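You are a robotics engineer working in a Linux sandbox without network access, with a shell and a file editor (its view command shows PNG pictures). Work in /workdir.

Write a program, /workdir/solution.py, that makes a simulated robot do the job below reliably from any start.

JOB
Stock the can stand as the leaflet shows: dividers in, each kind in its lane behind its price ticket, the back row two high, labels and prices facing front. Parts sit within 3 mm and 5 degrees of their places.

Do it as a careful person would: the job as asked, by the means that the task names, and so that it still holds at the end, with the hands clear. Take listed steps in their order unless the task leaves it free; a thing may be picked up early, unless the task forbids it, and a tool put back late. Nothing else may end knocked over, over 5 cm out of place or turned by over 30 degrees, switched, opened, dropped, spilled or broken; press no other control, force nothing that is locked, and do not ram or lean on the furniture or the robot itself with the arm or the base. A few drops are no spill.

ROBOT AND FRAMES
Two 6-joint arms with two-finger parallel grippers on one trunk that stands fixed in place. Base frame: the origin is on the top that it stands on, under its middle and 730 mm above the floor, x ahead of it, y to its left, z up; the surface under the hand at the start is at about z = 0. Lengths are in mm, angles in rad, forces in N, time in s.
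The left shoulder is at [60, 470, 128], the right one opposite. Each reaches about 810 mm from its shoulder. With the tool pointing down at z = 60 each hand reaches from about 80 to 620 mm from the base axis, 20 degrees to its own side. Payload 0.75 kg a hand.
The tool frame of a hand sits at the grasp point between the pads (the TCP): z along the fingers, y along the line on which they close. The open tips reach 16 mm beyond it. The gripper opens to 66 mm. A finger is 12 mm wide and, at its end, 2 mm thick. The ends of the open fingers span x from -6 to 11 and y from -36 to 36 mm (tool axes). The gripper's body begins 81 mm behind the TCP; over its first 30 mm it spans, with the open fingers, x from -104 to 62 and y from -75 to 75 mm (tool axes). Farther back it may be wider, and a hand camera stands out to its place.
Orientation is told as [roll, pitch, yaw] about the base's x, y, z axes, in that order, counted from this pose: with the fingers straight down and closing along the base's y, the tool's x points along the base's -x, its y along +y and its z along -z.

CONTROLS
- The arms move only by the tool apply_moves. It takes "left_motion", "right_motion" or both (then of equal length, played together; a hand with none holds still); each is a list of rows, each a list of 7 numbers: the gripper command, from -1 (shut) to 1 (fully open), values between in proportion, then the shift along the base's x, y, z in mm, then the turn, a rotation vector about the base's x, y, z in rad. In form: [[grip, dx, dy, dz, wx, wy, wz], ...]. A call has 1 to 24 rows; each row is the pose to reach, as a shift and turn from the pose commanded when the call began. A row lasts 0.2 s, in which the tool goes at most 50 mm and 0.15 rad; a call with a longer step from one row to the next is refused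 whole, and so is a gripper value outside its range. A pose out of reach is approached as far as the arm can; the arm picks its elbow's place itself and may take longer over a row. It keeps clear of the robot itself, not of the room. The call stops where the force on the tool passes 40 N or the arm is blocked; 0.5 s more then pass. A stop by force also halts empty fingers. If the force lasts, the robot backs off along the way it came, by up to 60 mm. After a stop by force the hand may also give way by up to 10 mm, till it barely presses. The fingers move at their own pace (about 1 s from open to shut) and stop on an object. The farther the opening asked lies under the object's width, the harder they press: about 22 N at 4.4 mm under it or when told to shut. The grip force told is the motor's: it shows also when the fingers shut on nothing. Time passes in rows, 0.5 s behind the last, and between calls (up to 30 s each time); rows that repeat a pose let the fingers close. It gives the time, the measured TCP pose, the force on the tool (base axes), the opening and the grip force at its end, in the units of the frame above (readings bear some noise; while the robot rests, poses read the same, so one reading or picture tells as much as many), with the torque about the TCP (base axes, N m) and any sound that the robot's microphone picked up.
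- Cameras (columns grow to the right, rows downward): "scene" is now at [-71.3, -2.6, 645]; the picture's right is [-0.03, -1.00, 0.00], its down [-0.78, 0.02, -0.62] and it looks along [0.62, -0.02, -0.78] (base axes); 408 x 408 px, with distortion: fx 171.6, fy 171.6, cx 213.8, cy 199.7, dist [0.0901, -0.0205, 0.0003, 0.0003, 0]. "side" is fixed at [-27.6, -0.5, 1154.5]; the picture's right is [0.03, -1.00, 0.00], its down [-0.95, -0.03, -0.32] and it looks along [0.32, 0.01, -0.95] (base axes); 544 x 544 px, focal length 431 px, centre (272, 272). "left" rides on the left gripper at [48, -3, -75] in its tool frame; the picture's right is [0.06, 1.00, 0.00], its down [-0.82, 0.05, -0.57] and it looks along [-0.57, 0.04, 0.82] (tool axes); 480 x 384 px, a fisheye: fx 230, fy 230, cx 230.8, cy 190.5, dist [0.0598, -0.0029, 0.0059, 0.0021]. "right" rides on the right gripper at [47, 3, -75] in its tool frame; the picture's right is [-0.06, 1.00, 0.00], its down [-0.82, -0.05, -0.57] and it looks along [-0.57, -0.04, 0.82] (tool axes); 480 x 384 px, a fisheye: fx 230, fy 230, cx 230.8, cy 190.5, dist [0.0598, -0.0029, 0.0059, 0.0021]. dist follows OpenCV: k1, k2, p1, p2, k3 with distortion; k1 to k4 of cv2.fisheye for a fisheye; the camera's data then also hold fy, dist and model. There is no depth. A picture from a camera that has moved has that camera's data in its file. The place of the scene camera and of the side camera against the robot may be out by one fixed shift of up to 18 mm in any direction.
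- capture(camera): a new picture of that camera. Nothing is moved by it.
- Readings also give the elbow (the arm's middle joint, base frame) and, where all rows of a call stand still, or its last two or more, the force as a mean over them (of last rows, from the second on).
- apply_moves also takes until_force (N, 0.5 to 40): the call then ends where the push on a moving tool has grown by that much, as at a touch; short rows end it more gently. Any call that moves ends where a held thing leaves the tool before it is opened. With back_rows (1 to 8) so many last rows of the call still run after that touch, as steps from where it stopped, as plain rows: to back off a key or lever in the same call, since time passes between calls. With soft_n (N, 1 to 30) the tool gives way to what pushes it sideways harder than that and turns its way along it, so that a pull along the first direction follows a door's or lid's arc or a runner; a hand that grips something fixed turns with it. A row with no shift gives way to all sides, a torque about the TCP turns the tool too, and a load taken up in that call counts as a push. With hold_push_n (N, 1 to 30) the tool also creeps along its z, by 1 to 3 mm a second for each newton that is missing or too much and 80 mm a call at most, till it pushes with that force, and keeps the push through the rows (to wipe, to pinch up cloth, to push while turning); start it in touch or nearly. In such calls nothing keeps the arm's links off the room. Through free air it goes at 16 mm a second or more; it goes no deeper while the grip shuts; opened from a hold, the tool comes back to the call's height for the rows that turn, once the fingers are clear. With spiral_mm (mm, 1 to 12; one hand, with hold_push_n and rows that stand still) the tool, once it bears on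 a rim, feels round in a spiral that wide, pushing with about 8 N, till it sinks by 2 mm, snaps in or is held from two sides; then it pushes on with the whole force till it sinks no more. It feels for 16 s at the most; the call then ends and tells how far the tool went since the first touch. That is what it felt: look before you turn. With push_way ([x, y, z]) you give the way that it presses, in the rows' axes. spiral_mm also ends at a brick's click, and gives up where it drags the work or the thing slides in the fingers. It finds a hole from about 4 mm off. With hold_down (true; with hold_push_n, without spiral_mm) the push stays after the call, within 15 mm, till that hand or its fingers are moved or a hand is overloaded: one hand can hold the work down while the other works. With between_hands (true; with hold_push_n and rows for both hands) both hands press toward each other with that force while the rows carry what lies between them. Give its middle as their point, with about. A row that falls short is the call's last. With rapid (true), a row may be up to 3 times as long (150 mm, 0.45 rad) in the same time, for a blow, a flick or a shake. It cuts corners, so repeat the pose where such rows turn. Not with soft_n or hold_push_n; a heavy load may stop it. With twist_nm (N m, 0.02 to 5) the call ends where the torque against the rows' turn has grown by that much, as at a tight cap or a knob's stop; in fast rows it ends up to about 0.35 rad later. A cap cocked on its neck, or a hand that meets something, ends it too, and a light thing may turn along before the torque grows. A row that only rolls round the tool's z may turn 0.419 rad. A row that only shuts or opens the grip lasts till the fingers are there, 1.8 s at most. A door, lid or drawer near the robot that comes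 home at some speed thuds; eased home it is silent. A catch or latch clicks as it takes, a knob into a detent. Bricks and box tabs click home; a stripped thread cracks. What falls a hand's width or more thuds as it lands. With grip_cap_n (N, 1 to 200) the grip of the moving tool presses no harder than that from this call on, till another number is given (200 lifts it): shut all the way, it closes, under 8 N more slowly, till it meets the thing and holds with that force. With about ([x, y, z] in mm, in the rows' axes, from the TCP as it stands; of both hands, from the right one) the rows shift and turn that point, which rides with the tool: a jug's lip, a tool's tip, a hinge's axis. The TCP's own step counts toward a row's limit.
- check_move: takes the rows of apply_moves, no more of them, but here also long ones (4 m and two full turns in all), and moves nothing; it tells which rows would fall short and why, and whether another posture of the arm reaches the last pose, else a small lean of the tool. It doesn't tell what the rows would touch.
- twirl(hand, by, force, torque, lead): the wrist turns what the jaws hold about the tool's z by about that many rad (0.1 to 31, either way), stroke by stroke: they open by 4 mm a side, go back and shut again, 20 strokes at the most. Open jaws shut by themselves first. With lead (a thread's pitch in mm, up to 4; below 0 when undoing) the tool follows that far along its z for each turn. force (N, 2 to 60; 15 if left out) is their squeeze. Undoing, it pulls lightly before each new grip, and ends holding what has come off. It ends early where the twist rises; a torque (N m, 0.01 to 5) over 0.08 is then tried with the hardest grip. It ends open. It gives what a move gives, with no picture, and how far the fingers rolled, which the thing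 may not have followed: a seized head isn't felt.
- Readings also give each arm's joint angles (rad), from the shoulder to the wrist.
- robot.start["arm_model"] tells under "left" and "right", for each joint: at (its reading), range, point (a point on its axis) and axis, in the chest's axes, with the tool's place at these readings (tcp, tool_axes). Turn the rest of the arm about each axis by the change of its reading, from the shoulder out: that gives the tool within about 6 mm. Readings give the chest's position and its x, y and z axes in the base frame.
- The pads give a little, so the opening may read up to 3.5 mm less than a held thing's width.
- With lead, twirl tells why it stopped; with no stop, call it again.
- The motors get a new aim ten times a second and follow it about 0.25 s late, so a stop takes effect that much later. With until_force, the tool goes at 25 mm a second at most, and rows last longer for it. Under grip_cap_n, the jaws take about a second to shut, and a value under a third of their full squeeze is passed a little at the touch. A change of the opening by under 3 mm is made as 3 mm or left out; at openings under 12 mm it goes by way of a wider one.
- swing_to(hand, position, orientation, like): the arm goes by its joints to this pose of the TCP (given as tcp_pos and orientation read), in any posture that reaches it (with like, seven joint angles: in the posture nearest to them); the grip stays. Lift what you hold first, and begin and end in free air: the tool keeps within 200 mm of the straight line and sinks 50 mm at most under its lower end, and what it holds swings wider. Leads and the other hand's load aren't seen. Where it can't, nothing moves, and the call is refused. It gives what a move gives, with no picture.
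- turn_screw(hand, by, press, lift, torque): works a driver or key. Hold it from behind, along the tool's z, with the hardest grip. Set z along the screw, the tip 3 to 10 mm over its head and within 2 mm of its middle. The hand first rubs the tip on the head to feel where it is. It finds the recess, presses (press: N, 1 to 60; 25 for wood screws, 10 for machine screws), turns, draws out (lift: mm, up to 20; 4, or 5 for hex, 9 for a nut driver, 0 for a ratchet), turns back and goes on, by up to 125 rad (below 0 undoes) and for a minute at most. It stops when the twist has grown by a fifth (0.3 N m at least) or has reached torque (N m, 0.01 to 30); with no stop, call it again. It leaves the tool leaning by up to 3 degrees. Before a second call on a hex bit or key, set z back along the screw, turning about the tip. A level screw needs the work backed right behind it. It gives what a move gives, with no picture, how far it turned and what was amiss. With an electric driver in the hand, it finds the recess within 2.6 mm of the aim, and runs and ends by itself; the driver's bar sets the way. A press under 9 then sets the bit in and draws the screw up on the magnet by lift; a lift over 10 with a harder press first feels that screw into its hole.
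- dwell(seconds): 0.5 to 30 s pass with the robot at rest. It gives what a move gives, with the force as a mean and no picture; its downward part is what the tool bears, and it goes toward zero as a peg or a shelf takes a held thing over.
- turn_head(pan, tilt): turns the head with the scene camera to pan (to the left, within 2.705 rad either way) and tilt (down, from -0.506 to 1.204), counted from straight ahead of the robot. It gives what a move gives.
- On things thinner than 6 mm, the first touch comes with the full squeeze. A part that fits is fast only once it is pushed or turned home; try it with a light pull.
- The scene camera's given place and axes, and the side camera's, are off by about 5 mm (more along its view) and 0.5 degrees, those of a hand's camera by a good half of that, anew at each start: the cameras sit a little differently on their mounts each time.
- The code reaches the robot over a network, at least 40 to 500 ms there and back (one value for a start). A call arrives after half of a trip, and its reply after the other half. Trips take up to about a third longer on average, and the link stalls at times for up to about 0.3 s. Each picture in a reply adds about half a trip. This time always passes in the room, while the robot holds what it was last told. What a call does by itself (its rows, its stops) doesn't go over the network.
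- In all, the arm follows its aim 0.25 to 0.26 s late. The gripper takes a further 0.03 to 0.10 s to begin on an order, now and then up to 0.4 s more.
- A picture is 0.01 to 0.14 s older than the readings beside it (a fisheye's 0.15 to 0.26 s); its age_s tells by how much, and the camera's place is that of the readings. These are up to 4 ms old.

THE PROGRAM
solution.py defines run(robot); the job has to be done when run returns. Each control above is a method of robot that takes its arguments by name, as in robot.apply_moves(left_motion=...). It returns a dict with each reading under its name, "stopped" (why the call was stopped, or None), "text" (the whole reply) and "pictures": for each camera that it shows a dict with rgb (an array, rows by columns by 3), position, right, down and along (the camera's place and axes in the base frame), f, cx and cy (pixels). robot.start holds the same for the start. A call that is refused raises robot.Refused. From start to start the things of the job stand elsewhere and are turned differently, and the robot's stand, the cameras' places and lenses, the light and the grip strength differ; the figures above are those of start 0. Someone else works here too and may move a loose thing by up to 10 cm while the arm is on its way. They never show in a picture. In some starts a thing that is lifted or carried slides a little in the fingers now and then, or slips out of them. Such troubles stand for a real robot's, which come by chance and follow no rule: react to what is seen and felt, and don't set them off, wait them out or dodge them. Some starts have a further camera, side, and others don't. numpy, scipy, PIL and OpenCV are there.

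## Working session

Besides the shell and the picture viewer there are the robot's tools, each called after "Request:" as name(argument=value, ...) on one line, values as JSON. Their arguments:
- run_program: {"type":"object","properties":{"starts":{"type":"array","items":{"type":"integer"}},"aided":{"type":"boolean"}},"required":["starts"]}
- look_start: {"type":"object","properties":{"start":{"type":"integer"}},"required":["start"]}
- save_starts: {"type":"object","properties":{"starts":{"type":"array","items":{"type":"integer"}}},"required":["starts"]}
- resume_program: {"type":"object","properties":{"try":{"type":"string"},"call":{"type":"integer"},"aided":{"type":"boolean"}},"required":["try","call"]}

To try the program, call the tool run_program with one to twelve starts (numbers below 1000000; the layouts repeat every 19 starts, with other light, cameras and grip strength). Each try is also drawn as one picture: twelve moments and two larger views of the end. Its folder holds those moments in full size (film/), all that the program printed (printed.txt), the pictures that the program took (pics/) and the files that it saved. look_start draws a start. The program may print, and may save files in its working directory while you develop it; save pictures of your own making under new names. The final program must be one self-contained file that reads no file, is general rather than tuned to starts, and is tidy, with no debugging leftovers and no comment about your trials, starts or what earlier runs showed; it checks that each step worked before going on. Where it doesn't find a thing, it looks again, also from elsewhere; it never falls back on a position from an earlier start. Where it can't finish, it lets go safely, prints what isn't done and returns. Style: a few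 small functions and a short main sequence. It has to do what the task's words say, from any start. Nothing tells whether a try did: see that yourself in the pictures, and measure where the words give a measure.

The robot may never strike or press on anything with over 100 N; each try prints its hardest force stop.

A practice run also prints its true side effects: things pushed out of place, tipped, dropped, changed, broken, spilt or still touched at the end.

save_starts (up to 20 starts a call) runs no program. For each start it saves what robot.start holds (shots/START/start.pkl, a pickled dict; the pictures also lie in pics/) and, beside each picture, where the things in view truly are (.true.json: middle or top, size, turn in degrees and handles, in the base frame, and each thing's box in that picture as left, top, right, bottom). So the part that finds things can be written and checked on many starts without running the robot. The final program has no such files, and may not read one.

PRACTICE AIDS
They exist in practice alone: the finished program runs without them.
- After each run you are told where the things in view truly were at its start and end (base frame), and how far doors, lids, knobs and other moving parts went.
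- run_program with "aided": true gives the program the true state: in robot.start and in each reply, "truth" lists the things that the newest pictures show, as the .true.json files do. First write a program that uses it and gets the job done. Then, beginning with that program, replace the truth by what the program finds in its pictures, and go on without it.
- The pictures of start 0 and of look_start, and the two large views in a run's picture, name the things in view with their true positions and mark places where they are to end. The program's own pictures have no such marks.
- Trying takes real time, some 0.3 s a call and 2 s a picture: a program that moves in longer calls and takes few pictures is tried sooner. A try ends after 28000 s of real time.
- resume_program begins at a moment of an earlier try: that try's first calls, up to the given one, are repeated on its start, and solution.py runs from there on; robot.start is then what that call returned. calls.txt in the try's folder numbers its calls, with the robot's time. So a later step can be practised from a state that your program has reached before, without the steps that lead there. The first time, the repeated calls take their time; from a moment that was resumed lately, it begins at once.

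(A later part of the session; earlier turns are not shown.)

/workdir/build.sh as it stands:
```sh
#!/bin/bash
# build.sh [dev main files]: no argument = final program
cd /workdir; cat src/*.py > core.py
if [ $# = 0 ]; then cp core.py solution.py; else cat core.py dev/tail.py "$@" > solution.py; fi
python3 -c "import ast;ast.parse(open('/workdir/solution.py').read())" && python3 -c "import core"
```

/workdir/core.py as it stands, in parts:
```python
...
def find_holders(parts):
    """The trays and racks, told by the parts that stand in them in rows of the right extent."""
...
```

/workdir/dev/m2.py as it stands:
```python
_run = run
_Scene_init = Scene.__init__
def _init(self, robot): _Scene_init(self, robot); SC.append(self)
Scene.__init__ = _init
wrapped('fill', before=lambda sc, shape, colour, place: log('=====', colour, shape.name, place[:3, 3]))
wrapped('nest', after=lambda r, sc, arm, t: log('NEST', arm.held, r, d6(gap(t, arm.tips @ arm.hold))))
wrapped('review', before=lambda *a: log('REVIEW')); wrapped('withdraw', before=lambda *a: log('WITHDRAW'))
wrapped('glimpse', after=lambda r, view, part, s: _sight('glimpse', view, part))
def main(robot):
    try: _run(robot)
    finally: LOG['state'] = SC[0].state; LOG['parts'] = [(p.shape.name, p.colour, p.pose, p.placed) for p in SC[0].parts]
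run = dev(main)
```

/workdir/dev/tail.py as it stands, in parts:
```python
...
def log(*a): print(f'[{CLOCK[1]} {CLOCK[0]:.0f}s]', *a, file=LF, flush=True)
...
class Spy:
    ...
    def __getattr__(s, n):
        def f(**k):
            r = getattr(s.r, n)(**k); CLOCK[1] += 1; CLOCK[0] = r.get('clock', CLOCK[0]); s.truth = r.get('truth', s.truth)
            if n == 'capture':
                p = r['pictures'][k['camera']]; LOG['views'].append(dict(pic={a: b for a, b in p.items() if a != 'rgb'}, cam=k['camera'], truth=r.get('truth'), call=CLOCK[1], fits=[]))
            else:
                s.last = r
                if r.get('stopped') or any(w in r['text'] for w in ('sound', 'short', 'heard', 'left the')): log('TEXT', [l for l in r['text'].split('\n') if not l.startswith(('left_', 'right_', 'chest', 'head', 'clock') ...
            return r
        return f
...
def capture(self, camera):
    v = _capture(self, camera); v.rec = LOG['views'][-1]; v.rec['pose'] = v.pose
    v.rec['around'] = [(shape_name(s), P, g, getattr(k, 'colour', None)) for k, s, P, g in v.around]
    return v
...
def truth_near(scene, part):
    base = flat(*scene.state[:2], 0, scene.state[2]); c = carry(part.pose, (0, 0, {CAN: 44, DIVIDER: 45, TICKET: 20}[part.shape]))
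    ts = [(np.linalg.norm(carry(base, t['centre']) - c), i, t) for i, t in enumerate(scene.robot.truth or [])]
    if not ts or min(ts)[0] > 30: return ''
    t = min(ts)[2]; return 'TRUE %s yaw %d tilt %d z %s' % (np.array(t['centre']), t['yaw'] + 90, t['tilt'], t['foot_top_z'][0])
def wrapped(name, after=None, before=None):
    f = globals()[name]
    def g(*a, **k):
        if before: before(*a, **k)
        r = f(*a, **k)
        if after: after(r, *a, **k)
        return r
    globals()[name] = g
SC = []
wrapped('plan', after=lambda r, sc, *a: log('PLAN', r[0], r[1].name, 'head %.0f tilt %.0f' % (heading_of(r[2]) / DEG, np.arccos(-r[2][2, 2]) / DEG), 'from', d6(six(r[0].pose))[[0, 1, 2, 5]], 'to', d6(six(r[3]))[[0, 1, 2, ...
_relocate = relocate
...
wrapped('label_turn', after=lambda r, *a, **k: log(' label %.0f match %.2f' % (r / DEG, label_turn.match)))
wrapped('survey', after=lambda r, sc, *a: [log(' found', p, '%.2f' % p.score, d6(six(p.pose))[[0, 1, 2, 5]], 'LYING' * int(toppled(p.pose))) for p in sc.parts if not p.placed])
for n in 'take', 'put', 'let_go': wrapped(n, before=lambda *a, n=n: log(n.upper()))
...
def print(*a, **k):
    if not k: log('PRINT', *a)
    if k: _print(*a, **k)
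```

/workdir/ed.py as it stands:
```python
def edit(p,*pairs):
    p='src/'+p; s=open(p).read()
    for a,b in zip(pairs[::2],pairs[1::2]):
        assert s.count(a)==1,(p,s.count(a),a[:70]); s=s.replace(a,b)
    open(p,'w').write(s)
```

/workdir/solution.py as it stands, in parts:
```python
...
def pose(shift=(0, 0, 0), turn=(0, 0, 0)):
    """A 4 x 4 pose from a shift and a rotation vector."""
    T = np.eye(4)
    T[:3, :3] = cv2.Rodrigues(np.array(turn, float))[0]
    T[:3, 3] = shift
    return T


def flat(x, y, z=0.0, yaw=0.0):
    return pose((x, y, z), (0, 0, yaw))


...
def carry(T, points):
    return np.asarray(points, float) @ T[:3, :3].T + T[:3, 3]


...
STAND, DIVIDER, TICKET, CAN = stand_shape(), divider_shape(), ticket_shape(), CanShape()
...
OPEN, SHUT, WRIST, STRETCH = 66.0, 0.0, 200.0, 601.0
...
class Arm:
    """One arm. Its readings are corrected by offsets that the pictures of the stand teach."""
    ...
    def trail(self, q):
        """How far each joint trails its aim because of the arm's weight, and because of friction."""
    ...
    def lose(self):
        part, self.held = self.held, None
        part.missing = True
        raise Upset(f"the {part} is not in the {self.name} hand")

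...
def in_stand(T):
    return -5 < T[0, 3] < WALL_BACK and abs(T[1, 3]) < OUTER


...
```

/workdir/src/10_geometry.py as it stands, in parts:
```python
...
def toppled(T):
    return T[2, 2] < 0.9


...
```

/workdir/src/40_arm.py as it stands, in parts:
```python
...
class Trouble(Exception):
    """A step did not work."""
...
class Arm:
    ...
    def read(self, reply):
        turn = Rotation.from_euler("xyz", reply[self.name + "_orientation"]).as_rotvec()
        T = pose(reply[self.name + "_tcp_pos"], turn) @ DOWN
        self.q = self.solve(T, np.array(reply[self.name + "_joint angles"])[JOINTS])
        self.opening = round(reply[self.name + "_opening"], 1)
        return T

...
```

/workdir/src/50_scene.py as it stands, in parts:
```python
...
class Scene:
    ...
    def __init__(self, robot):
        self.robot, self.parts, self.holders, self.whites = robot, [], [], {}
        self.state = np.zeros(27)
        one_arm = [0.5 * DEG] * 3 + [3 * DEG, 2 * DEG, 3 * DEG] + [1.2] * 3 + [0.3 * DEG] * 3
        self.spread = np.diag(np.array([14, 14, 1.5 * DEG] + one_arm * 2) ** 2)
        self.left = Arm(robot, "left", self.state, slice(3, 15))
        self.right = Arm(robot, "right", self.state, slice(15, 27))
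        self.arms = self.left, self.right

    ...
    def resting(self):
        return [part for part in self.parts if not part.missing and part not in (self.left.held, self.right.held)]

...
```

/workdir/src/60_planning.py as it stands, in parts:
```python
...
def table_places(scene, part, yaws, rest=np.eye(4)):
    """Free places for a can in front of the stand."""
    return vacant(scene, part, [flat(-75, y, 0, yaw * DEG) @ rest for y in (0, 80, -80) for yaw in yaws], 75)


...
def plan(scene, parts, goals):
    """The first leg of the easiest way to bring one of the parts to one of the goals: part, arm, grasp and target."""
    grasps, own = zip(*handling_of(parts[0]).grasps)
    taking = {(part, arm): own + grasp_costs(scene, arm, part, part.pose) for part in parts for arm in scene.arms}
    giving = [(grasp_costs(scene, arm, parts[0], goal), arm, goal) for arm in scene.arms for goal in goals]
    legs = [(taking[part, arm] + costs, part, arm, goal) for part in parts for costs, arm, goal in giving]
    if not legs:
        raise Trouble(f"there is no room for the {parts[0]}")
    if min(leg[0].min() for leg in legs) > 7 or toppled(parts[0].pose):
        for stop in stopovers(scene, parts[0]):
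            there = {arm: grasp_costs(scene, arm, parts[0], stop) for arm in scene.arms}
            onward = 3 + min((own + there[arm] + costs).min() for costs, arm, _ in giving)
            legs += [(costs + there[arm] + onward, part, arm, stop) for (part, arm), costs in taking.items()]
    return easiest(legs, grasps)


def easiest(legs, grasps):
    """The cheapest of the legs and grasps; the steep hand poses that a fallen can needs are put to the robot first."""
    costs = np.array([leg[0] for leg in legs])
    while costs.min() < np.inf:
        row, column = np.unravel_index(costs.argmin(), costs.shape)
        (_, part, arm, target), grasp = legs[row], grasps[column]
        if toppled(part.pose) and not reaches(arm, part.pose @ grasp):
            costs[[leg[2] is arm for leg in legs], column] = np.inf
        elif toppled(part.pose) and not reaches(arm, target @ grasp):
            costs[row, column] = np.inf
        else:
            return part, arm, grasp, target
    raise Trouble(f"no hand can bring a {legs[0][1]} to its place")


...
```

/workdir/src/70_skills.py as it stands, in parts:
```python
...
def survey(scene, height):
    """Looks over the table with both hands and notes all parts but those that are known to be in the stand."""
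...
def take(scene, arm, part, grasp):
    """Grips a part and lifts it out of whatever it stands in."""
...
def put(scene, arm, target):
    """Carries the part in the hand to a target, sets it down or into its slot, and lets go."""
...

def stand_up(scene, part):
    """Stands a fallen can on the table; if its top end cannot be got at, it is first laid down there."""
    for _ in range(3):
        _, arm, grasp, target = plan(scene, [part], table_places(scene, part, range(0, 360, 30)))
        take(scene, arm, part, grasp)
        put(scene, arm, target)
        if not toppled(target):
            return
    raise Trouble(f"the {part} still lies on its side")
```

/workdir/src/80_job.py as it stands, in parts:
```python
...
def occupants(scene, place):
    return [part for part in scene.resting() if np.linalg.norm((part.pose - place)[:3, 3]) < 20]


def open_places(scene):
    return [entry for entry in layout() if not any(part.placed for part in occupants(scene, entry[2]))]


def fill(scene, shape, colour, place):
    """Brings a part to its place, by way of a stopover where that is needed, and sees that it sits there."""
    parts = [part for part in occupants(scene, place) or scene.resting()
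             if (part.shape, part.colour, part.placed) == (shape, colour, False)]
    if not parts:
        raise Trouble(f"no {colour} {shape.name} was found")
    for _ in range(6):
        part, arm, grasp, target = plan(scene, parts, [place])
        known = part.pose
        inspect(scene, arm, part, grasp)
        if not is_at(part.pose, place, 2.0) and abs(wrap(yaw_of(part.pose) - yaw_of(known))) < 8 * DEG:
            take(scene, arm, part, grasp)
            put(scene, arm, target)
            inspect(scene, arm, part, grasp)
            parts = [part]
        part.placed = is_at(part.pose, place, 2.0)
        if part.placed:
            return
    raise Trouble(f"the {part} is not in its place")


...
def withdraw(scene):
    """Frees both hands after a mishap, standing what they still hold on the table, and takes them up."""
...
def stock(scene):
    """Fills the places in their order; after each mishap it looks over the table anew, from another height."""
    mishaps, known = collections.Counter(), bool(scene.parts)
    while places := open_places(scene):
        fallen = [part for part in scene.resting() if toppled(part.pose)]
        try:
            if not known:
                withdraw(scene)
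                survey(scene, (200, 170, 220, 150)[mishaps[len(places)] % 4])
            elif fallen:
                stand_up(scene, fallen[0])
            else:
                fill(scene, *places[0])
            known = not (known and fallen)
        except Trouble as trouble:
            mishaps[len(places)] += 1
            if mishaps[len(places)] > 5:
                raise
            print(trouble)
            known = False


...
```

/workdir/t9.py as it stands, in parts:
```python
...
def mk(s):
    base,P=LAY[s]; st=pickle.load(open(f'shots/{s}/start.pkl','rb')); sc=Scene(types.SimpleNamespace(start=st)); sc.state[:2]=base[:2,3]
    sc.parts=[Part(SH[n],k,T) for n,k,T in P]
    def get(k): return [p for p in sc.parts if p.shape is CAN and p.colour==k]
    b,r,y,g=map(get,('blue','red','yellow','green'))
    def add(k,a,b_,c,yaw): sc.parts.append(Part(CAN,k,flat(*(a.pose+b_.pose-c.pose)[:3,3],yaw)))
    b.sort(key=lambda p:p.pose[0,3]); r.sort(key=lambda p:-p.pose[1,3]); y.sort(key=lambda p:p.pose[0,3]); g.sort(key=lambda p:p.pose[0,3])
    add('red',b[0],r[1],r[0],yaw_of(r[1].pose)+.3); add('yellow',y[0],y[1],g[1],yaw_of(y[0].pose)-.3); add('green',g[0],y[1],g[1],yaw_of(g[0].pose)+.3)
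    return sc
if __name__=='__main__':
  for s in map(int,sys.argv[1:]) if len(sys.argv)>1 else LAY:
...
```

```bash
cd /workdir && python3 - <<'EOF'
s=open('t9.py').read()
s=s.replace("types.SimpleNamespace(start=st)","types.SimpleNamespace(start=st,check_move=lambda **k:{'text':''})")
s=s.replace("    return sc\n","    sc.holders=find_holders(sc.parts)\n    return sc\n")
open('t9.py','w').write(s)
EOF
(python3 t9.py 0 1 3 4 5 6 7 8 9 > /tmp/a.txt & python3 t9.py 10 11 12 13 14 15 16 17 18 > /tmp/b.txt; wait); cat /tmp/a.txt /tmp/b.txt > t9_hold.txt; ls -lt t9_*.txt; diff <(cut -d' ' -f1,3- t9_hold.txt) <(cut -d' ' -f1,3- $(ls -t t9_*.txt | sed -n 2p)) | head -20; grep -c FAIL t9_hold.txt; cut -d' ' -f1,2 t9_hold.txt | tr '\n' ' '
```

```text
-rw-r--r-- 1 agent agent 5552 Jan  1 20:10 t9_hold.txt
-rw-r--r-- 1 agent agent 5561 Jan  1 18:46 t9_new.txt
-rw-r--r-- 1 agent agent 5556 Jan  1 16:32 t9_after.txt
-rw-r--r-- 1 agent agent 5553 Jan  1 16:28 t9_before.txt
1c1
< 0 wd:L0/30/555:R0/30/461 wd:L0/30/555 wd:L0/20/517 bt:R90/20/546 yt:R90/0/553 rt:R90/0/495 gt:R90/0/439 yc:R45/35/510 rc:L-75/35/549 gc:R45/10/506 bc:L-45/20/496 yc:R15/28/513 rc:L-75/28/519 gc:R60/20/406 bc:L-60/20/436 yc:R45/35/542 rc:L-60/0/465:R60/28/523 gc:R30/28/482 bc:L-45/20/534
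---
> 0 wd:L0/30/555:R0/30/461 wd:L0/30/555 wd:L0/20/517 bt:R90/20/546 yt:R90/10/520 rt:R90/0/495 gt:R90/0/439 yc:R45/35/510 rc:L-75/35/549 gc:R45/10/506 bc:L-45/20/496 yc:R15/28/513 rc:L-75/28/519 gc:R60/20/406 bc:L-60/20/436 yc:R45/35/542 rc:L-60/0/465:R60/28/523 gc:R30/28/482 bc:L-45/20/534
5c5
< 5 wd:L0/30/546:R0/20/428 wd:L0/30/546:R0/20/481 wd:L0/40/530 bt:R90/0/553 yt:R90/0/494 rt:R90/0/438 gt:R90/0/385 yc:R30/20/516 rc:L-60/10/482:R60/10/503 gc:R60/0/495 bc:L-45/28/504 yc:R15/10/501 rc:L-75/35/541 gc:R60/20/357 bc:L-30/20/488 yc:R30/28/524 rc:L15/10/485:R60/28/479 gc:R30/28/439 bc:L-30/28/546
---
> 5 wd:L0/30/546:R0/20/428 wd:L0/30/546:R0/20/481 wd:L0/40/530 bt:R90/10/520 yt:R90/0/494 rt:R90/0/438 gt:R90/0/385 yc:R30/20/516 rc:L-60/10/482:R60/10/503 gc:R60/0/495 bc:L-45/28/504 yc:R15/10/501 rc:L-75/35/541 gc:R60/20/357 bc:L-30/20/488 yc:R30/28/524 rc:L15/10/485:R60/28/479 gc:R30/28/439 bc:L-30/28/546
9c9
< 9 wd:L0/30/502:R0/40/426 wd:L0/40/547 wd:L0/20/522 bt:R90/20/531 yt:R90/0/538 rt:R90/10/448 gt:R90/0/424 yc:R60/28/519 rc:L-75/35/552 gc:R45/10/491 bc:L-60/20/500 yc:R15/28/498 rc:L-75/35/500 gc:R60/20/391 bc:L-60/20/440 yc:R60/35/528 rc:L-45/0/473:R60/28/509 gc:R45/28/466 bc:L-30/0/473:L-45/28/506
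---
> 9 wd:L0/30/502:R0/40/426 wd:L0/40/547 wd:L0/20/522 bt:R90/10/565 yt:R90/0/538 rt:R90/10/448 gt:R90/0/424 yc:R60/28/519 rc:L-75/35/552 gc:R45/10/491 bc:L-60/20/500 yc:R15/28/498 rc:L-75/35/500 gc:R60/20/391 bc:L-60/20/440 yc:R60/35/528 rc:L-45/0/473:R60/28/509 gc:R45/28/466 bc:L-30/0/473:L-45/28/506
16,17c16,17
< 16 wd:L0/40/542:R0/20/430 wd:L0/40/542:R0/20/482 wd:L0/40/542 bt:R90/0/552 yt:R90/0/494 rt:R90/0/438 gt:R90/0/387 yc:R15/28/502 rc:L-60/10/493:R60/10/506 gc:R60/0/500 bc:L-45/28/518 yc:R15/10/501 rc:L-60/10/493:R60/20/405 gc:R60/20/361 bc:L-30/20/501 yc:R30/28/525 rc:L15/10/496:R60/28/483 gc:R30/28/443 bc:L60/10/518:L-45/35/526
< 17 wd:L0/40/545:R0/30/463 wd:L0/40/545 wd:L0/20/524 bt:R90/20/548 yt:R90/0/555 rt:R90/0/497 gt:R90/0/443 yc:R45/35/513 rc:L-75/35/557 gc:R45/10/510 bc:L-45/20/504 yc:R15/28/514 rc:L-75/35/502 gc:R60/20/410 bc:L-30/20/450 yc:R45/35/545 rc:L-30/0/471:R60/28/527 gc:R30/28/486 bc:L-15/35/505
---
> 16 wd:L0/40/542:R0/20/430 wd:L0/40/542:R0/20/482 wd:L0/40/542 bt:R90/10/519 yt:R90/0/494 rt:R90/0/438 gt:R90/0/387 yc:R15/28/502 rc:L-60/10/493:R60/10/506 gc:R60/0/500 bc:L-45/28/518 yc:R15/10/501 rc:L-60/10/493:R60/20/405 gc:R60/20/361 bc:L-30/20/501 yc:R30/28/525 rc:L15/10/496:R60/28/483 gc:R30/28/443 bc:L60/10/518:L-45/35/526
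> 17 wd:L0/40/545:R0/30/463 wd:L0/40/545 wd:L0/20/524 bt:R90/20/548 yt:R90/10/523 rt:R90/0/497 gt:R90/0/443 yc:R45/35/513 rc:L-75/35/557 gc:R45/10/510 bc:L-45/20/504 yc:R15/28/514 rc:L-75/35/502 gc:R60/20/410 bc:L-30/20/450 yc:R45/35/545 rc:L-30/0/471:R60/28/527 gc:R30/28/486 bc:L-15/35/505
0
0 6s 1 6s 3 9s 4 14s 5 9s 6 14s 7 14s 8 9s 9 9s 10 13s 11 6s 12 6s 13 9s 14 11s 15 12s 16 14s 17 6s 18 11s 
```

```bash
cd /workdir && cat slips.py; python3 slips.py 2>&1 | tail -30
```

```text
from load import *
import re
for run in sorted(glob.glob('runs/01[6-9]_*')+glob.glob('runs/02[3-9]_*')+glob.glob('runs/0[3-9]*')):
    try: lines=open(run+'/dev.txt').read().split('\n')
    except: continue
    takes=0; ev=[]
    for i,l in enumerate(lines):
        if l.endswith('TAKE'): takes+=1; t0=i
        if 'PLAN' in l: what=' '.join(l.split()[3:6]); 
        if 'left the tool' in l:
            put=any(x.endswith('PUT') for x in lines[t0:i]); nxt=next((x for x in lines[i:] if 'glide' in x),'')
            ev.append('%s#%d %s %s r%s'%(l[1:].split()[0],takes,what,'carry' if put else 'lift',re.search(r'row (\d+)',l)[1]))
    if ev or takes>12: print(run[5:],takes,ev)
026_start7 22 ['642#22 red can right carry r5']
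026_start8 36 []
027_start10 17 []
027_start11 24 ['452#15 red can left lift r6']
027_start12 23 []
027_start13 15 []
027_start14 28 []
027_start15 55 []
027_start16 25 []
027_start17 22 []
027_start18 24 []
027_start9 23 []
028_start19 25 ['139#2 yellow can right carry r8', '1034#15 yellow can right carry r14']
028_start20 10 ['177#3 red can left carry r7', '397#7 green can right lift r6']
028_start22 16 []
028_start23 16 []
028_start25 16 []
028_start26 16 []
028_start28 16 []
028_start32 18 ['364#7 red can left lift r7']
029_start38 22 []
029_start39 21 []
029_start41 23 ['130#3 white divider left lift r6']
029_start42 26 ['335#10 yellow can right lift r6', '532#17 red can left lift r5', '792#26 green can right carry r5']
029_start43 23 []
029_start44 25 []
029_start45 24 ['546#19 yellow can right carry r7']
029_start46 23 []
029_start47 21 []
029_start48 23 []
```

```bash
cd /workdir && cp -r src src_bak_030 && python3 - <<'EOF'
from ed import edit
edit('70_skills.py','''def stand_up(scene, part):
    """Stands a fallen can on the table; if its top end cannot be got at, it is first laid down there."""
    for _ in range(3):
        _, arm, grasp, target = plan(scene, [part], table_places(scene, part, range(0, 360, 30)))
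        take(scene, arm, part, grasp)
        put(scene, arm, target)
        if not toppled(target):
            return
    raise Trouble(f"the {part} still lies on its side")
''','''def stand_up(scene, part):
    """Stands a fallen can on the table, if need be by first laying it down there; tells whether it could be got at."""
    for _ in range(3):
        leg = plan(scene, [part], table_places(scene, part, range(0, 360, 30)))
        if not leg:
            return False
        _, arm, grasp, target = leg
        take(scene, arm, part, grasp)
        put(scene, arm, target)
        if not toppled(target):
            return True
    raise Trouble(f"the {part} still lies on its side")
''')
edit('60_planning.py','''    """The first leg of the easiest way to bring one of the parts to one of the goals: part, arm, grasp and target."""
''','''    """The first leg of the easiest way, if any, to bring one of the parts to one of the goals: part, arm, grasp, target."""
''','''    if not legs:
        raise Trouble(f"there is no room for the {parts[0]}")
    if min(leg[0].min() for leg in legs) > 7 or toppled(parts[0].pose):
''','''    if legs and (min(leg[0].min() for leg in legs) > 7 or toppled(parts[0].pose)):
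''','''    return easiest(legs, grasps)


def easiest(legs, grasps):
    """The cheapest of the legs and grasps; the steep hand poses that a fallen can needs are put to the robot first."""
    costs = np.array([leg[0] for leg in legs])
    while costs.min() < np.inf:
''','''    return easiest(scene, legs, grasps)


def easiest(scene, legs, grasps):
    """The cheapest leg and grasp, varied after setbacks; the steep poses for a fallen can are put to the robot first."""
    whim = np.random.default_rng(scene.setbacks).uniform(0, 3 * max(0, scene.setbacks - 1), len(grasps))
    costs = np.array([leg[0] + whim for leg in legs])
    while costs.min(initial=np.inf) < np.inf:
''','''            return part, arm, grasp, target
    raise Trouble(f"no hand can bring a {legs[0][1]} to its place")
''','''            return part, arm, grasp, target
    return None
''')
edit('50_scene.py','''        self.robot, self.parts, self.holders, self.whites = robot, [], [], {}
''','''        self.robot, self.parts, self.holders, self.whites, self.setbacks = robot, [], [], {}, 0
''')
edit('80_job.py','''def fill(scene, shape, colour, place):
    """Brings a part to its place, by way of a stopover where that is needed, and sees that it sits there."""
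    parts = [part for part in occupants(scene, place) or scene.resting()
             if (part.shape, part.colour, part.placed) == (shape, colour, False)]
    if not parts:
        raise Trouble(f"no {colour} {shape.name} was found")
    for _ in range(6):
        part, arm, grasp, target = plan(scene, parts, [place])
        known = part.pose
''','''def next_place(scene):
    """The next place of the current step for which parts stand ready, and those parts."""
    places = open_places(scene)
    for shape, colour, place in places:
        parts = [part for part in occupants(scene, place) or scene.resting()
                 if (part.shape, part.colour, part.placed, toppled(part.pose)) == (shape, colour, False, False)]
        if parts and place[2, 3] == places[0][2][2, 3]:
            return place, parts
    raise Trouble(f"no {places[0][1]} {places[0][0].name} is within reach")


def fill(scene, place, parts):
    """Brings one of the parts to a place, by way of a stopover where that is needed, and sees that it sits there."""
    for _ in range(6):
        leg = plan(scene, parts, [place])
        if not leg:
            raise Trouble(f"no hand can bring a {parts[0]} to its place")
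        part, arm, grasp, target = leg
        known = part.pose
''','''    mishaps, known = collections.Counter(), bool(scene.parts)
    while places := open_places(scene):
        fallen = [part for part in scene.resting() if toppled(part.pose)]
        try:
            if not known:
                withdraw(scene)
                survey(scene, (200, 170, 220, 150)[mishaps[len(places)] % 4])
            elif fallen:
                stand_up(scene, fallen[0])
            else:
                fill(scene, *places[0])
            known = not (known and fallen)
        except Trouble as trouble:
            mishaps[len(places)] += 1
            if mishaps[len(places)] > 5:
                raise
            print(trouble)
            known = False
''','''    mishaps, known = collections.Counter(), bool(scene.parts)
    while left := len(open_places(scene)):
        scene.setbacks = mishaps[left]
        try:
            if not known:
                withdraw(scene)
                survey(scene, (200, 170, 220, 150)[scene.setbacks % 4])
                known = True
            elif any(stand_up(scene, part) for part in scene.resting() if toppled(part.pose)):
                known = False
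            else:
                fill(scene, *next_place(scene))
        except Trouble as trouble:
            if scene.setbacks > 5:
                raise
            print(trouble)
            mishaps[left], known = mishaps[left] + 1, False
''')
EOF
cat ed.py; cat lg sm
```

```text
def edit(p,*pairs):
    p='src/'+p; s=open(p).read()
    for a,b in zip(pairs[::2],pairs[1::2]):
        assert s.count(a)==1,(p,s.count(a),a[:70]); s=s.replace(a,b)
    open(p,'w').write(s)
#!/bin/bash
# lg run from to [exclude regex] [width]
awk -F'[][ ]' -v a=$2 -v b=$3 '$2>=a && $2<=b' runs/$1/dev.txt | grep -Ev "${4:-look}" | sed -E 's/ +/ /g; s/\[ /[/g; s/ [0-9]+s\]/]/' | cut -c1-${5:-150}
#!/bin/bash
# sm RUN : one-line-per-event summary
for d in runs/$1_*; do echo "## $d $(tail -1 $d/dev.txt)"; grep -E "PRINT|=====|TEXT|NEST" $d/dev.txt | awk '/=====/{cur=$4" "$5" "$6$7$8$9$10; sub(/\[/,"",cur); split($0,a,"[][]"); n=split(a[4],b," "); cur=$4" "$5"@"int(b[1])","int(b[3]); next} /NEST/{if($6=="True")next} {sub(/ [0-9]+s\]/,"]"); print "  " substr($0,1,'${2:-110}') " <" cur ">"}'; done
```

```bash
cd /workdir && python3 - <<'EOF'
s=open('dev/tail.py').read()
s=s.replace("""            else:
                s.last = r
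""","""            elif n == 'check_move': log('  check_move', 'no clear posture' not in r['text'])
            else:
                s.last = r
""")
s=s.replace("""wrapped('plan', after=lambda r, sc, *a: log('PLAN', r[0],""","""wrapped('plan', after=lambda r, sc, *a: log('NO PLAN', a[0][0]) if not r else log('PLAN', r[0],""")
s=s.replace("""'LYING' * int(toppled(p.pose))) for""","""'LYING %s %s' % (carry(p.pose, CAN.middle), p.pose[:3, 2] * 100) if toppled(p.pose) else '') for""")
open('dev/tail.py','w').write(s)
s=open('dev/m2.py').read()
s=s.replace("""wrapped('fill', before=lambda sc, shape, colour, place: log('=====', colour, shape.name, place[:3, 3]))""","""wrapped('fill', before=lambda sc, place, parts: log('=====', parts[0], place[:3, 3]))
wrapped('stand_up', before=lambda sc, p: log('STANDUP', p, carry(p.pose, CAN.middle), p.pose[:3, 2] * 100), after=lambda r, sc, p: log('STOOD', r, p, truth_near(sc, p)))""")
open('dev/m2.py','w').write(s)
open('dev/m5.py','w').write('''
# drop experiment: the gripper is opened during some carries
DROP = dict(row=None, rng=None, left=3, n=0, fresh=False)
_take5, _route5, _play5 = take, route, Arm.play
def take(scene, arm, part, grasp):
    _take5(scene, arm, part, grasp); DROP['fresh'] = part.shape is CAN and not toppled(part.pose) and not in_stand(part.pose)
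def route(scene, arm, goal):
    if arm.held and DROP['fresh']:
        DROP['fresh'] = False
        DROP['rng'] = rng = DROP['rng'] or np.random.default_rng(int(abs(scene.robot.start['right_tcp_pos'][0] * 10 + scene.robot.start['right_tcp_pos'][2] * 1000)))
        if DROP['left'] and rng.random() < 0.3: DROP['row'] = int(rng.choice([3, 4, 5, 6, 7, 8, 9, 11, 13])); DROP['left'] -= 1
    try: _route5(scene, arm, goal)
    finally: DROP['row'] = None
def play(self, steps):
    r = DROP['row']
    if r is None or not self.held: return _play5(self, steps)
    DROP['row'] = None; r = min(r, len(steps) - 3); name = self.name + '_motion'
    rows = self.rows(steps[:r + 1] + [steps[r]] * 4)[name]
    for row in rows[r - 1:]: row[0] = 1.0
    self.read(self.robot.apply_moves(**{name: rows})); self.grip = OPEN; self.aim, self.slack = self.q + self.trail(self.q)[0], 0.1
    sc = SC[0]; log('DROP', self.held, self.name, 'row', r, 'of', len(steps), 'at', (self.tips @ self.hold)[:3, 3]); self.robot.dwell(seconds=2)
    sc.capture('scene'); base = flat(*sc.state[:2], 0, sc.state[2]); known = [carry(p.pose, p.shape.middle) for p in sc.resting()]
    for t in self.robot.truth or []:
        c = carry(base, t['centre'])
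        if min(np.linalg.norm(c - k) for k in known) > 11: log('DROPPED', t['name'], c, 'tilt', t['tilt'], 'yaw', t['yaw'])
    self.lose()
Arm.play = play
''')
EOF
./build.sh dev/m2.py dev/m5.py && tail -5 solution.py
```

```text
    for t in self.robot.truth or []:
        c = carry(base, t['centre'])
        if min(np.linalg.norm(c - k) for k in known) > 11: log('DROPPED', t['name'], c, 'tilt', t['tilt'], 'yaw', t['yaw'])
    self.lose()
Arm.play = play
```

Request:
run_program(starts=[49,50,51,52,53,54], aided=true)

```text
start 49: the program ran to its end; ended at 3829 s after 1744 calls; force stops 2, the hardest at 42 N; side effects: none; picture: runs/031_start49/film.png
truly, at the start (base frame, mm): divider middle [400.0, 224.0, 52.0], turned -103.0 degrees; divider middle [393.0, 196.0, 52.0], turned -103.0 degrees; divider middle [387.0, 169.0, 52.0], turned -103.0 degrees; blue price ticket middle [341.0, -261.0, 27.0], turned -84.0 degrees; yellow price ticket middle [262.0, -269.0, 27.0], turned -84.0 degrees; red price ticket middle [381.0, -256.0, 27.0], turned -84.0 degrees; green price ticket middle [302.0, -265.0, 27.0], turned -84.0 degrees; herring can middle [239.0, 437.0, 48.0], turned -72.0 degrees; pineapple can middle [288.0, -475.0, 48.0], turned -48.0 degrees; tomato paste can middle [297.0, 335.0, 48.0], turned -104.0 degrees; baked beans can middle [371.0, -463.0, 48.0], turned -105.0 degrees; herring can middle [377.0, 313.0, 48.0], turned -155.0 degrees; pineapple can middle [441.0, -369.0, 48.0], turned -94.0 degrees; tomato paste can middle [319.0, 415.0, 48.0], turned -116.0 degrees; baked beans can middle [453.0, -451.0, 48.0], turned -132.0 degrees; herring can middle [399.0, 393.0, 48.0], turned -155.0 degrees
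truly, at the end (base frame, mm): divider middle [388.0, -98.0, 53.0], turned -90.0 degrees; divider middle [388.0, 38.0, 53.0], turned -90.0 degrees; divider middle [388.0, -29.0, 53.0], turned -90.0 degrees; blue price ticket middle [306.0, 72.0, 34.0], turned -90.0 degrees; yellow price ticket middle [305.0, 4.0, 34.0], turned -90.0 degrees; red price ticket middle [305.0, -63.0, 34.0], turned -90.0 degrees; green price ticket middle [306.0, -133.0, 34.0], turned -90.0 degrees; herring can middle [239.0, 437.0, 48.0], turned -72.0 degrees; pineapple can middle [428.0, 4.0, 97.0], turned -90.0 degrees; tomato paste can middle [427.0, -64.0, 97.0], turned -90.0 degrees; baked beans can middle [371.0, -463.0, 48.0], turned -105.0 degrees; herring can middle [427.0, 72.0, 97.0], turned -89.0 degrees; pineapple can middle [346.0, 7.0, 62.0], turned -88.0 degrees; tomato paste can middle [148.0, -92.0, 27.0], turned 167.0 degrees; baked beans can middle [426.0, -133.0, 97.0], turned -90.0 degrees; herring can middle [399.0, 393.0, 48.0], turned -155.0 degrees

start 50: the program ran to its end; ended at 1983 s after 1078 calls; force stops 0; side effects: none; picture: runs/031_start50/film.png
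truly, at the start (base frame, mm): divider middle [251.0, 187.0, 52.0], turned -60.0 degrees; divider middle [265.0, 163.0, 52.0], turned -60.0 degrees; divider middle [279.0, 139.0, 52.0], turned -60.0 degrees; blue price ticket middle [366.0, -246.0, 27.0], turned -76.0 degrees; yellow price ticket middle [289.0, -265.0, 27.0], turned -76.0 degrees; red price ticket middle [405.0, -236.0, 27.0], turned -76.0 degrees; green price ticket middle [327.0, -255.0, 27.0], turned -76.0 degrees; herring can middle [249.0, 422.0, 48.0], turned -59.0 degrees; pineapple can middle [320.0, -482.0, 48.0], turned -43.0 degrees; tomato paste can middle [328.0, 335.0, 48.0], turned -91.0 degrees; baked beans can middle [401.0, -463.0, 48.0], turned -100.0 degrees; herring can middle [411.0, 331.0, 48.0], turned -142.0 degrees; pineapple can middle [463.0, -364.0, 48.0], turned -90.0 degrees; tomato paste can middle [332.0, 418.0, 48.0], turned -103.0 degrees; baked beans can middle [482.0, -445.0, 48.0], turned -127.0 degrees; herring can middle [415.0, 414.0, 48.0], turned -143.0 degrees
truly, at the end (base frame, mm): divider middle [388.0, -30.0, 53.0], turned -90.0 degrees; divider middle [388.0, 38.0, 53.0], turned -90.0 degrees; divider middle [388.0, -97.0, 53.0], turned -90.0 degrees; blue price ticket middle [306.0, 72.0, 34.0], turned -90.0 degrees; yellow price ticket middle [306.0, 3.0, 34.0], turned -90.0 degrees; red price ticket middle [307.0, -65.0, 34.0], turned -90.0 degrees; green price ticket middle [306.0, -133.0, 34.0], turned -90.0 degrees; herring can middle [347.0, 73.0, 62.0], turned -92.0 degrees; pineapple can middle [347.0, 4.0, 62.0], turned -89.0 degrees; tomato paste can middle [348.0, -64.0, 62.0], turned -89.0 degrees; baked beans can middle [347.0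, -133.0, 62.0], turned -90.0 degrees; herring can middle [427.0, 72.0, 97.0], turned -90.0 degrees; pineapple can middle [488.0, -304.0, 27.0], turned 100.0 degrees; tomato paste can middle [427.0, -63.0, 181.0], turned -91.0 degrees; baked beans can middle [427.0, -133.0, 97.0], turned -89.0 degrees; herring can middle [428.0, 72.0, 181.0], turned -91.0 degrees

start 51: the program ran to its end; ended at 976 s after 428 calls; force stops 0; side effects: none; picture: runs/031_start51/film.png
truly, at the start (base frame, mm): divider middle [265.0, 236.0, 52.0], turned -119.0 degrees; divider middle [252.0, 212.0, 52.0], turned -119.0 degrees; divider middle [238.0, 187.0, 52.0], turned -119.0 degrees; blue price ticket middle [318.0, -243.0, 27.0], turned -81.0 degrees; yellow price ticket middle [239.0, -256.0, 27.0], turned -81.0 degrees; red price ticket middle [357.0, -237.0, 27.0], turned -81.0 degrees; green price ticket middle [278.0, -250.0, 27.0], turned -81.0 degrees; herring can middle [240.0, 421.0, 48.0], turned -51.0 degrees; pineapple can middle [255.0, -459.0, 48.0], turned -62.0 degrees; tomato paste can middle [330.0, 346.0, 48.0], turned -83.0 degrees; baked beans can middle [337.0, -467.0, 48.0], turned -119.0 degrees; herring can middle [413.0, 354.0, 48.0], turned -134.0 degrees; pineapple can middle [428.0, -393.0, 48.0], turned -108.0 degrees; tomato paste can middle [322.0, 429.0, 48.0], turned -95.0 degrees; baked beans can middle [420.0, -476.0, 48.0], turned -146.0 degrees; herring can middle [405.0, 437.0, 48.0], turned -134.0 degrees
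truly, at the end (base frame, mm): divider middle [338.0, -98.0, 53.0], turned -90.0 degrees; divider middle [338.0, -30.0, 53.0], turned -90.0 degrees; divider middle [218.0, 40.0, 23.0], turned 0.0 degrees; blue price ticket middle [318.0, -243.0, 27.0], turned -81.0 degrees; yellow price ticket middle [239.0, -256.0, 27.0], turned -81.0 degrees; red price ticket middle [357.0, -237.0, 27.0], turned -81.0 degrees; green price ticket middle [278.0, -250.0, 27.0], turned -81.0 degrees; herring can middle [240.0, 421.0, 48.0], turned -51.0 degrees; pineapple can middle [255.0, -459.0, 48.0], turned -62.0 degrees; tomato paste can middle [330.0, 346.0, 48.0], turned -83.0 degrees; baked beans can middle [337.0, -467.0, 48.0], turned -119.0 degrees; herring can middle [413.0, 354.0, 48.0], turned -134.0 degrees; pineapple can middle [428.0, -393.0, 48.0], turned -108.0 degrees; tomato paste can middle [322.0, 429.0, 48.0], turned -95.0 degrees; baked beans can middle [420.0, -476.0, 48.0], turned -146.0 degrees; herring can middle [405.0, 437.0, 48.0], turned -134.0 degrees

start 52: the program ran to its end; ended at 2543 s after 1314 calls; force stops 0; side effects: none; picture: runs/031_start52/film.png
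truly, at the start (base frame, mm): divider middle [351.0, 214.0, 52.0], turned -86.0 degrees; divider middle [353.0, 187.0, 52.0], turned -86.0 degrees; divider middle [356.0, 159.0, 52.0], turned -86.0 degrees; blue price ticket middle [394.0, -260.0, 27.0], turned -108.0 degrees; yellow price ticket middle [317.0, -236.0, 27.0], turned -108.0 degrees; red price ticket middle [432.0, -273.0, 27.0], turned -108.0 degrees; green price ticket middle [355.0, -248.0, 27.0], turned -108.0 degrees; herring can middle [247.0, 422.0, 48.0], turned -60.0 degrees; pineapple can middle [273.0, -455.0, 48.0], turned -56.0 degrees; tomato paste can middle [325.0, 335.0, 48.0], turned -92.0 degrees; baked beans can middle [356.0, -454.0, 48.0], turned -113.0 degrees; herring can middle [408.0, 330.0, 48.0], turned -142.0 degrees; pineapple can middle [439.0, -371.0, 48.0], turned -103.0 degrees; tomato paste can middle [330.0, 418.0, 48.0], turned -103.0 degrees; baked beans can middle [439.0, -454.0, 48.0], turned -140.0 degrees; herring can middle [412.0, 413.0, 48.0], turned -143.0 degrees
truly, at the end (base frame, mm): divider middle [388.0, -30.0, 53.0], turned -90.0 degrees; divider middle [388.0, -98.0, 53.0], turned -90.0 degrees; divider middle [388.0, 38.0, 53.0], turned -90.0 degrees; blue price ticket middle [306.0, 71.0, 34.0], turned -90.0 degrees; yellow price ticket middle [307.0, 3.0, 34.0], turned -90.0 degrees; red price ticket middle [307.0, -64.0, 34.0], turned -90.0 degrees; green price ticket middle [307.0, -132.0, 34.0], turned -90.0 degrees; herring can middle [427.0, 72.0, 97.0], turned -90.0 degrees; pineapple can middle [428.0, 4.0, 181.0], turned -88.0 degrees; tomato paste can middle [347.0, -64.0, 62.0], turned -90.0 degrees; baked beans can middle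 [676.0, -233.0, 27.0], turned -147.0 degrees; herring can middle [427.0, 72.0, 181.0], turned -90.0 degrees; pineapple can middle [347.0, 5.0, 62.0], turned -90.0 degrees; tomato paste can middle [427.0, -63.0, 181.0], turned -90.0 degrees; baked beans can middle [426.0, -132.0, 97.0], turned -90.0 degrees; herring can middle [346.0, 73.0, 62.0], turned -90.0 degrees

start 53: the program ran to its end; ended at 3794 s after 1658 calls; force stops 12, the hardest at 55 N; side effects: none; picture: runs/031_start53/film.png
truly, at the start (base frame, mm): divider middle [308.0, 251.0, 52.0], turned -77.0 degrees; divider middle [315.0, 224.0, 52.0], turned -77.0 degrees; divider middle [321.0, 197.0, 52.0], turned -77.0 degrees; blue price ticket middle [390.0, -248.0, 27.0], turned -86.0 degrees; yellow price ticket middle [311.0, -254.0, 27.0], turned -86.0 degrees; red price ticket middle [430.0, -245.0, 27.0], turned -86.0 degrees; green price ticket middle [351.0, -251.0, 27.0], turned -86.0 degrees; herring can middle [249.0, 423.0, 48.0], turned -49.0 degrees; pineapple can middle [244.0, -446.0, 48.0], turned -50.0 degrees; tomato paste can middle [342.0, 351.0, 48.0], turned -81.0 degrees; baked beans can middle [327.0, -437.0, 48.0], turned -107.0 degrees; herring can middle [424.0, 361.0, 48.0], turned -132.0 degrees; pineapple can middle [400.0, -345.0, 48.0], turned -97.0 degrees; tomato paste can middle [331.0, 433.0, 48.0], turned -93.0 degrees; baked beans can middle [409.0, -427.0, 48.0], turned -134.0 degrees; herring can middle [414.0, 443.0, 48.0], turned -133.0 degrees
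truly, at the end (base frame, mm): divider middle [387.0, -97.0, 53.0], turned -90.0 degrees; divider middle [387.0, -30.0, 53.0], turned -90.0 degrees; divider middle [388.0, 38.0, 53.0], turned -90.0 degrees; blue price ticket middle [305.0, 73.0, 34.0], turned -90.0 degrees; yellow price ticket middle [307.0, 3.0, 34.0], turned -90.0 degrees; red price ticket middle [306.0, -65.0, 34.0], turned -90.0 degrees; green price ticket middle [306.0, -133.0, 34.0], turned -90.0 degrees; herring can middle [431.0, 71.0, 97.0], turned -91.0 degrees; pineapple can middle [427.0, 4.0, 97.0], turned -89.0 degrees; tomato paste can middle [347.0, -63.0, 62.0], turned -89.0 degrees; baked beans can middle [221.0, -108.0, 44.0], turned 61.0 degrees; herring can middle [346.0, 66.0, 70.0], turned -122.0 degrees; pineapple can middle [344.0, 3.0, 62.0], turned -83.0 degrees; tomato paste can middle [331.0, 433.0, 48.0], turned -93.0 degrees; baked beans can middle [426.0, -132.0, 97.0], turned -91.0 degrees; herring can middle [111.0, 99.0, 27.0], turned -118.0 degrees

start 54: the program ran to its end; ended at 3237 s after 1422 calls; force stops 30, the hardest at 52 N; side effects: none; picture: runs/031_start54/film.png
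truly, at the start (base frame, mm): divider middle [322.0, 181.0, 52.0], turned -83.0 degrees; divider middle [325.0, 153.0, 52.0], turned -83.0 degrees; divider middle [329.0, 126.0, 52.0], turned -83.0 degrees; blue price ticket middle [306.0, -321.0, 27.0], turned -114.0 degrees; yellow price ticket middle [233.0, -288.0, 27.0], turned -114.0 degrees; red price ticket middle [343.0, -338.0, 27.0], turned -114.0 degrees; green price ticket middle [270.0, -305.0, 27.0], turned -114.0 degrees; herring can middle [259.0, 375.0, 48.0], turned -57.0 degrees; pineapple can middle [264.0, -535.0, 48.0], turned -49.0 degrees; tomato paste can middle [341.0, 291.0, 48.0], turned -89.0 degrees; baked beans can middle [346.0, -525.0, 48.0], turned -106.0 degrees; herring can middle [424.0, 290.0, 48.0], turned -140.0 degrees; pineapple can middle [418.0, -432.0, 48.0], turned -95.0 degrees; tomato paste can middle [342.0, 374.0, 48.0], turned -101.0 degrees; baked beans can middle [429.0, -514.0, 48.0], turned -133.0 degrees; herring can middle [425.0, 372.0, 48.0], turned -140.0 degrees
truly, at the end (base frame, mm): divider middle [386.0, -80.0, 53.0], turned -90.0 degrees; divider middle [388.0, -12.0, 53.0], turned -90.0 degrees; divider middle [386.0, -148.0, 53.0], turned -90.0 degrees; blue price ticket middle [307.0, 22.0, 34.0], turned -90.0 degrees; yellow price ticket middle [305.0, -45.0, 34.0], turned -90.0 degrees; red price ticket middle [305.0, -115.0, 34.0], turned -90.0 degrees; green price ticket middle [307.0, -182.0, 34.0], turned -90.0 degrees; herring can middle [427.0, 22.0, 97.0], turned -91.0 degrees; pineapple can middle [351.0, -43.0, 62.0], turned -91.0 degrees; tomato paste can middle [427.0, -115.0, 97.0], turned -89.0 degrees; baked beans can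 middle [344.0, -181.0, 62.0], turned -91.0 degrees; herring can middle [258.0, -186.0, 44.0], turned -71.0 degrees; pineapple can middle [426.0, -47.0, 97.0], turned -89.0 degrees; tomato paste can middle [316.0, -84.0, 96.0], turned -38.0 degrees; baked beans can middle [427.0, -181.0, 97.0], turned -91.0 degrees; herring can middle [425.0, 372.0, 48.0], turned -140.0 degrees
```

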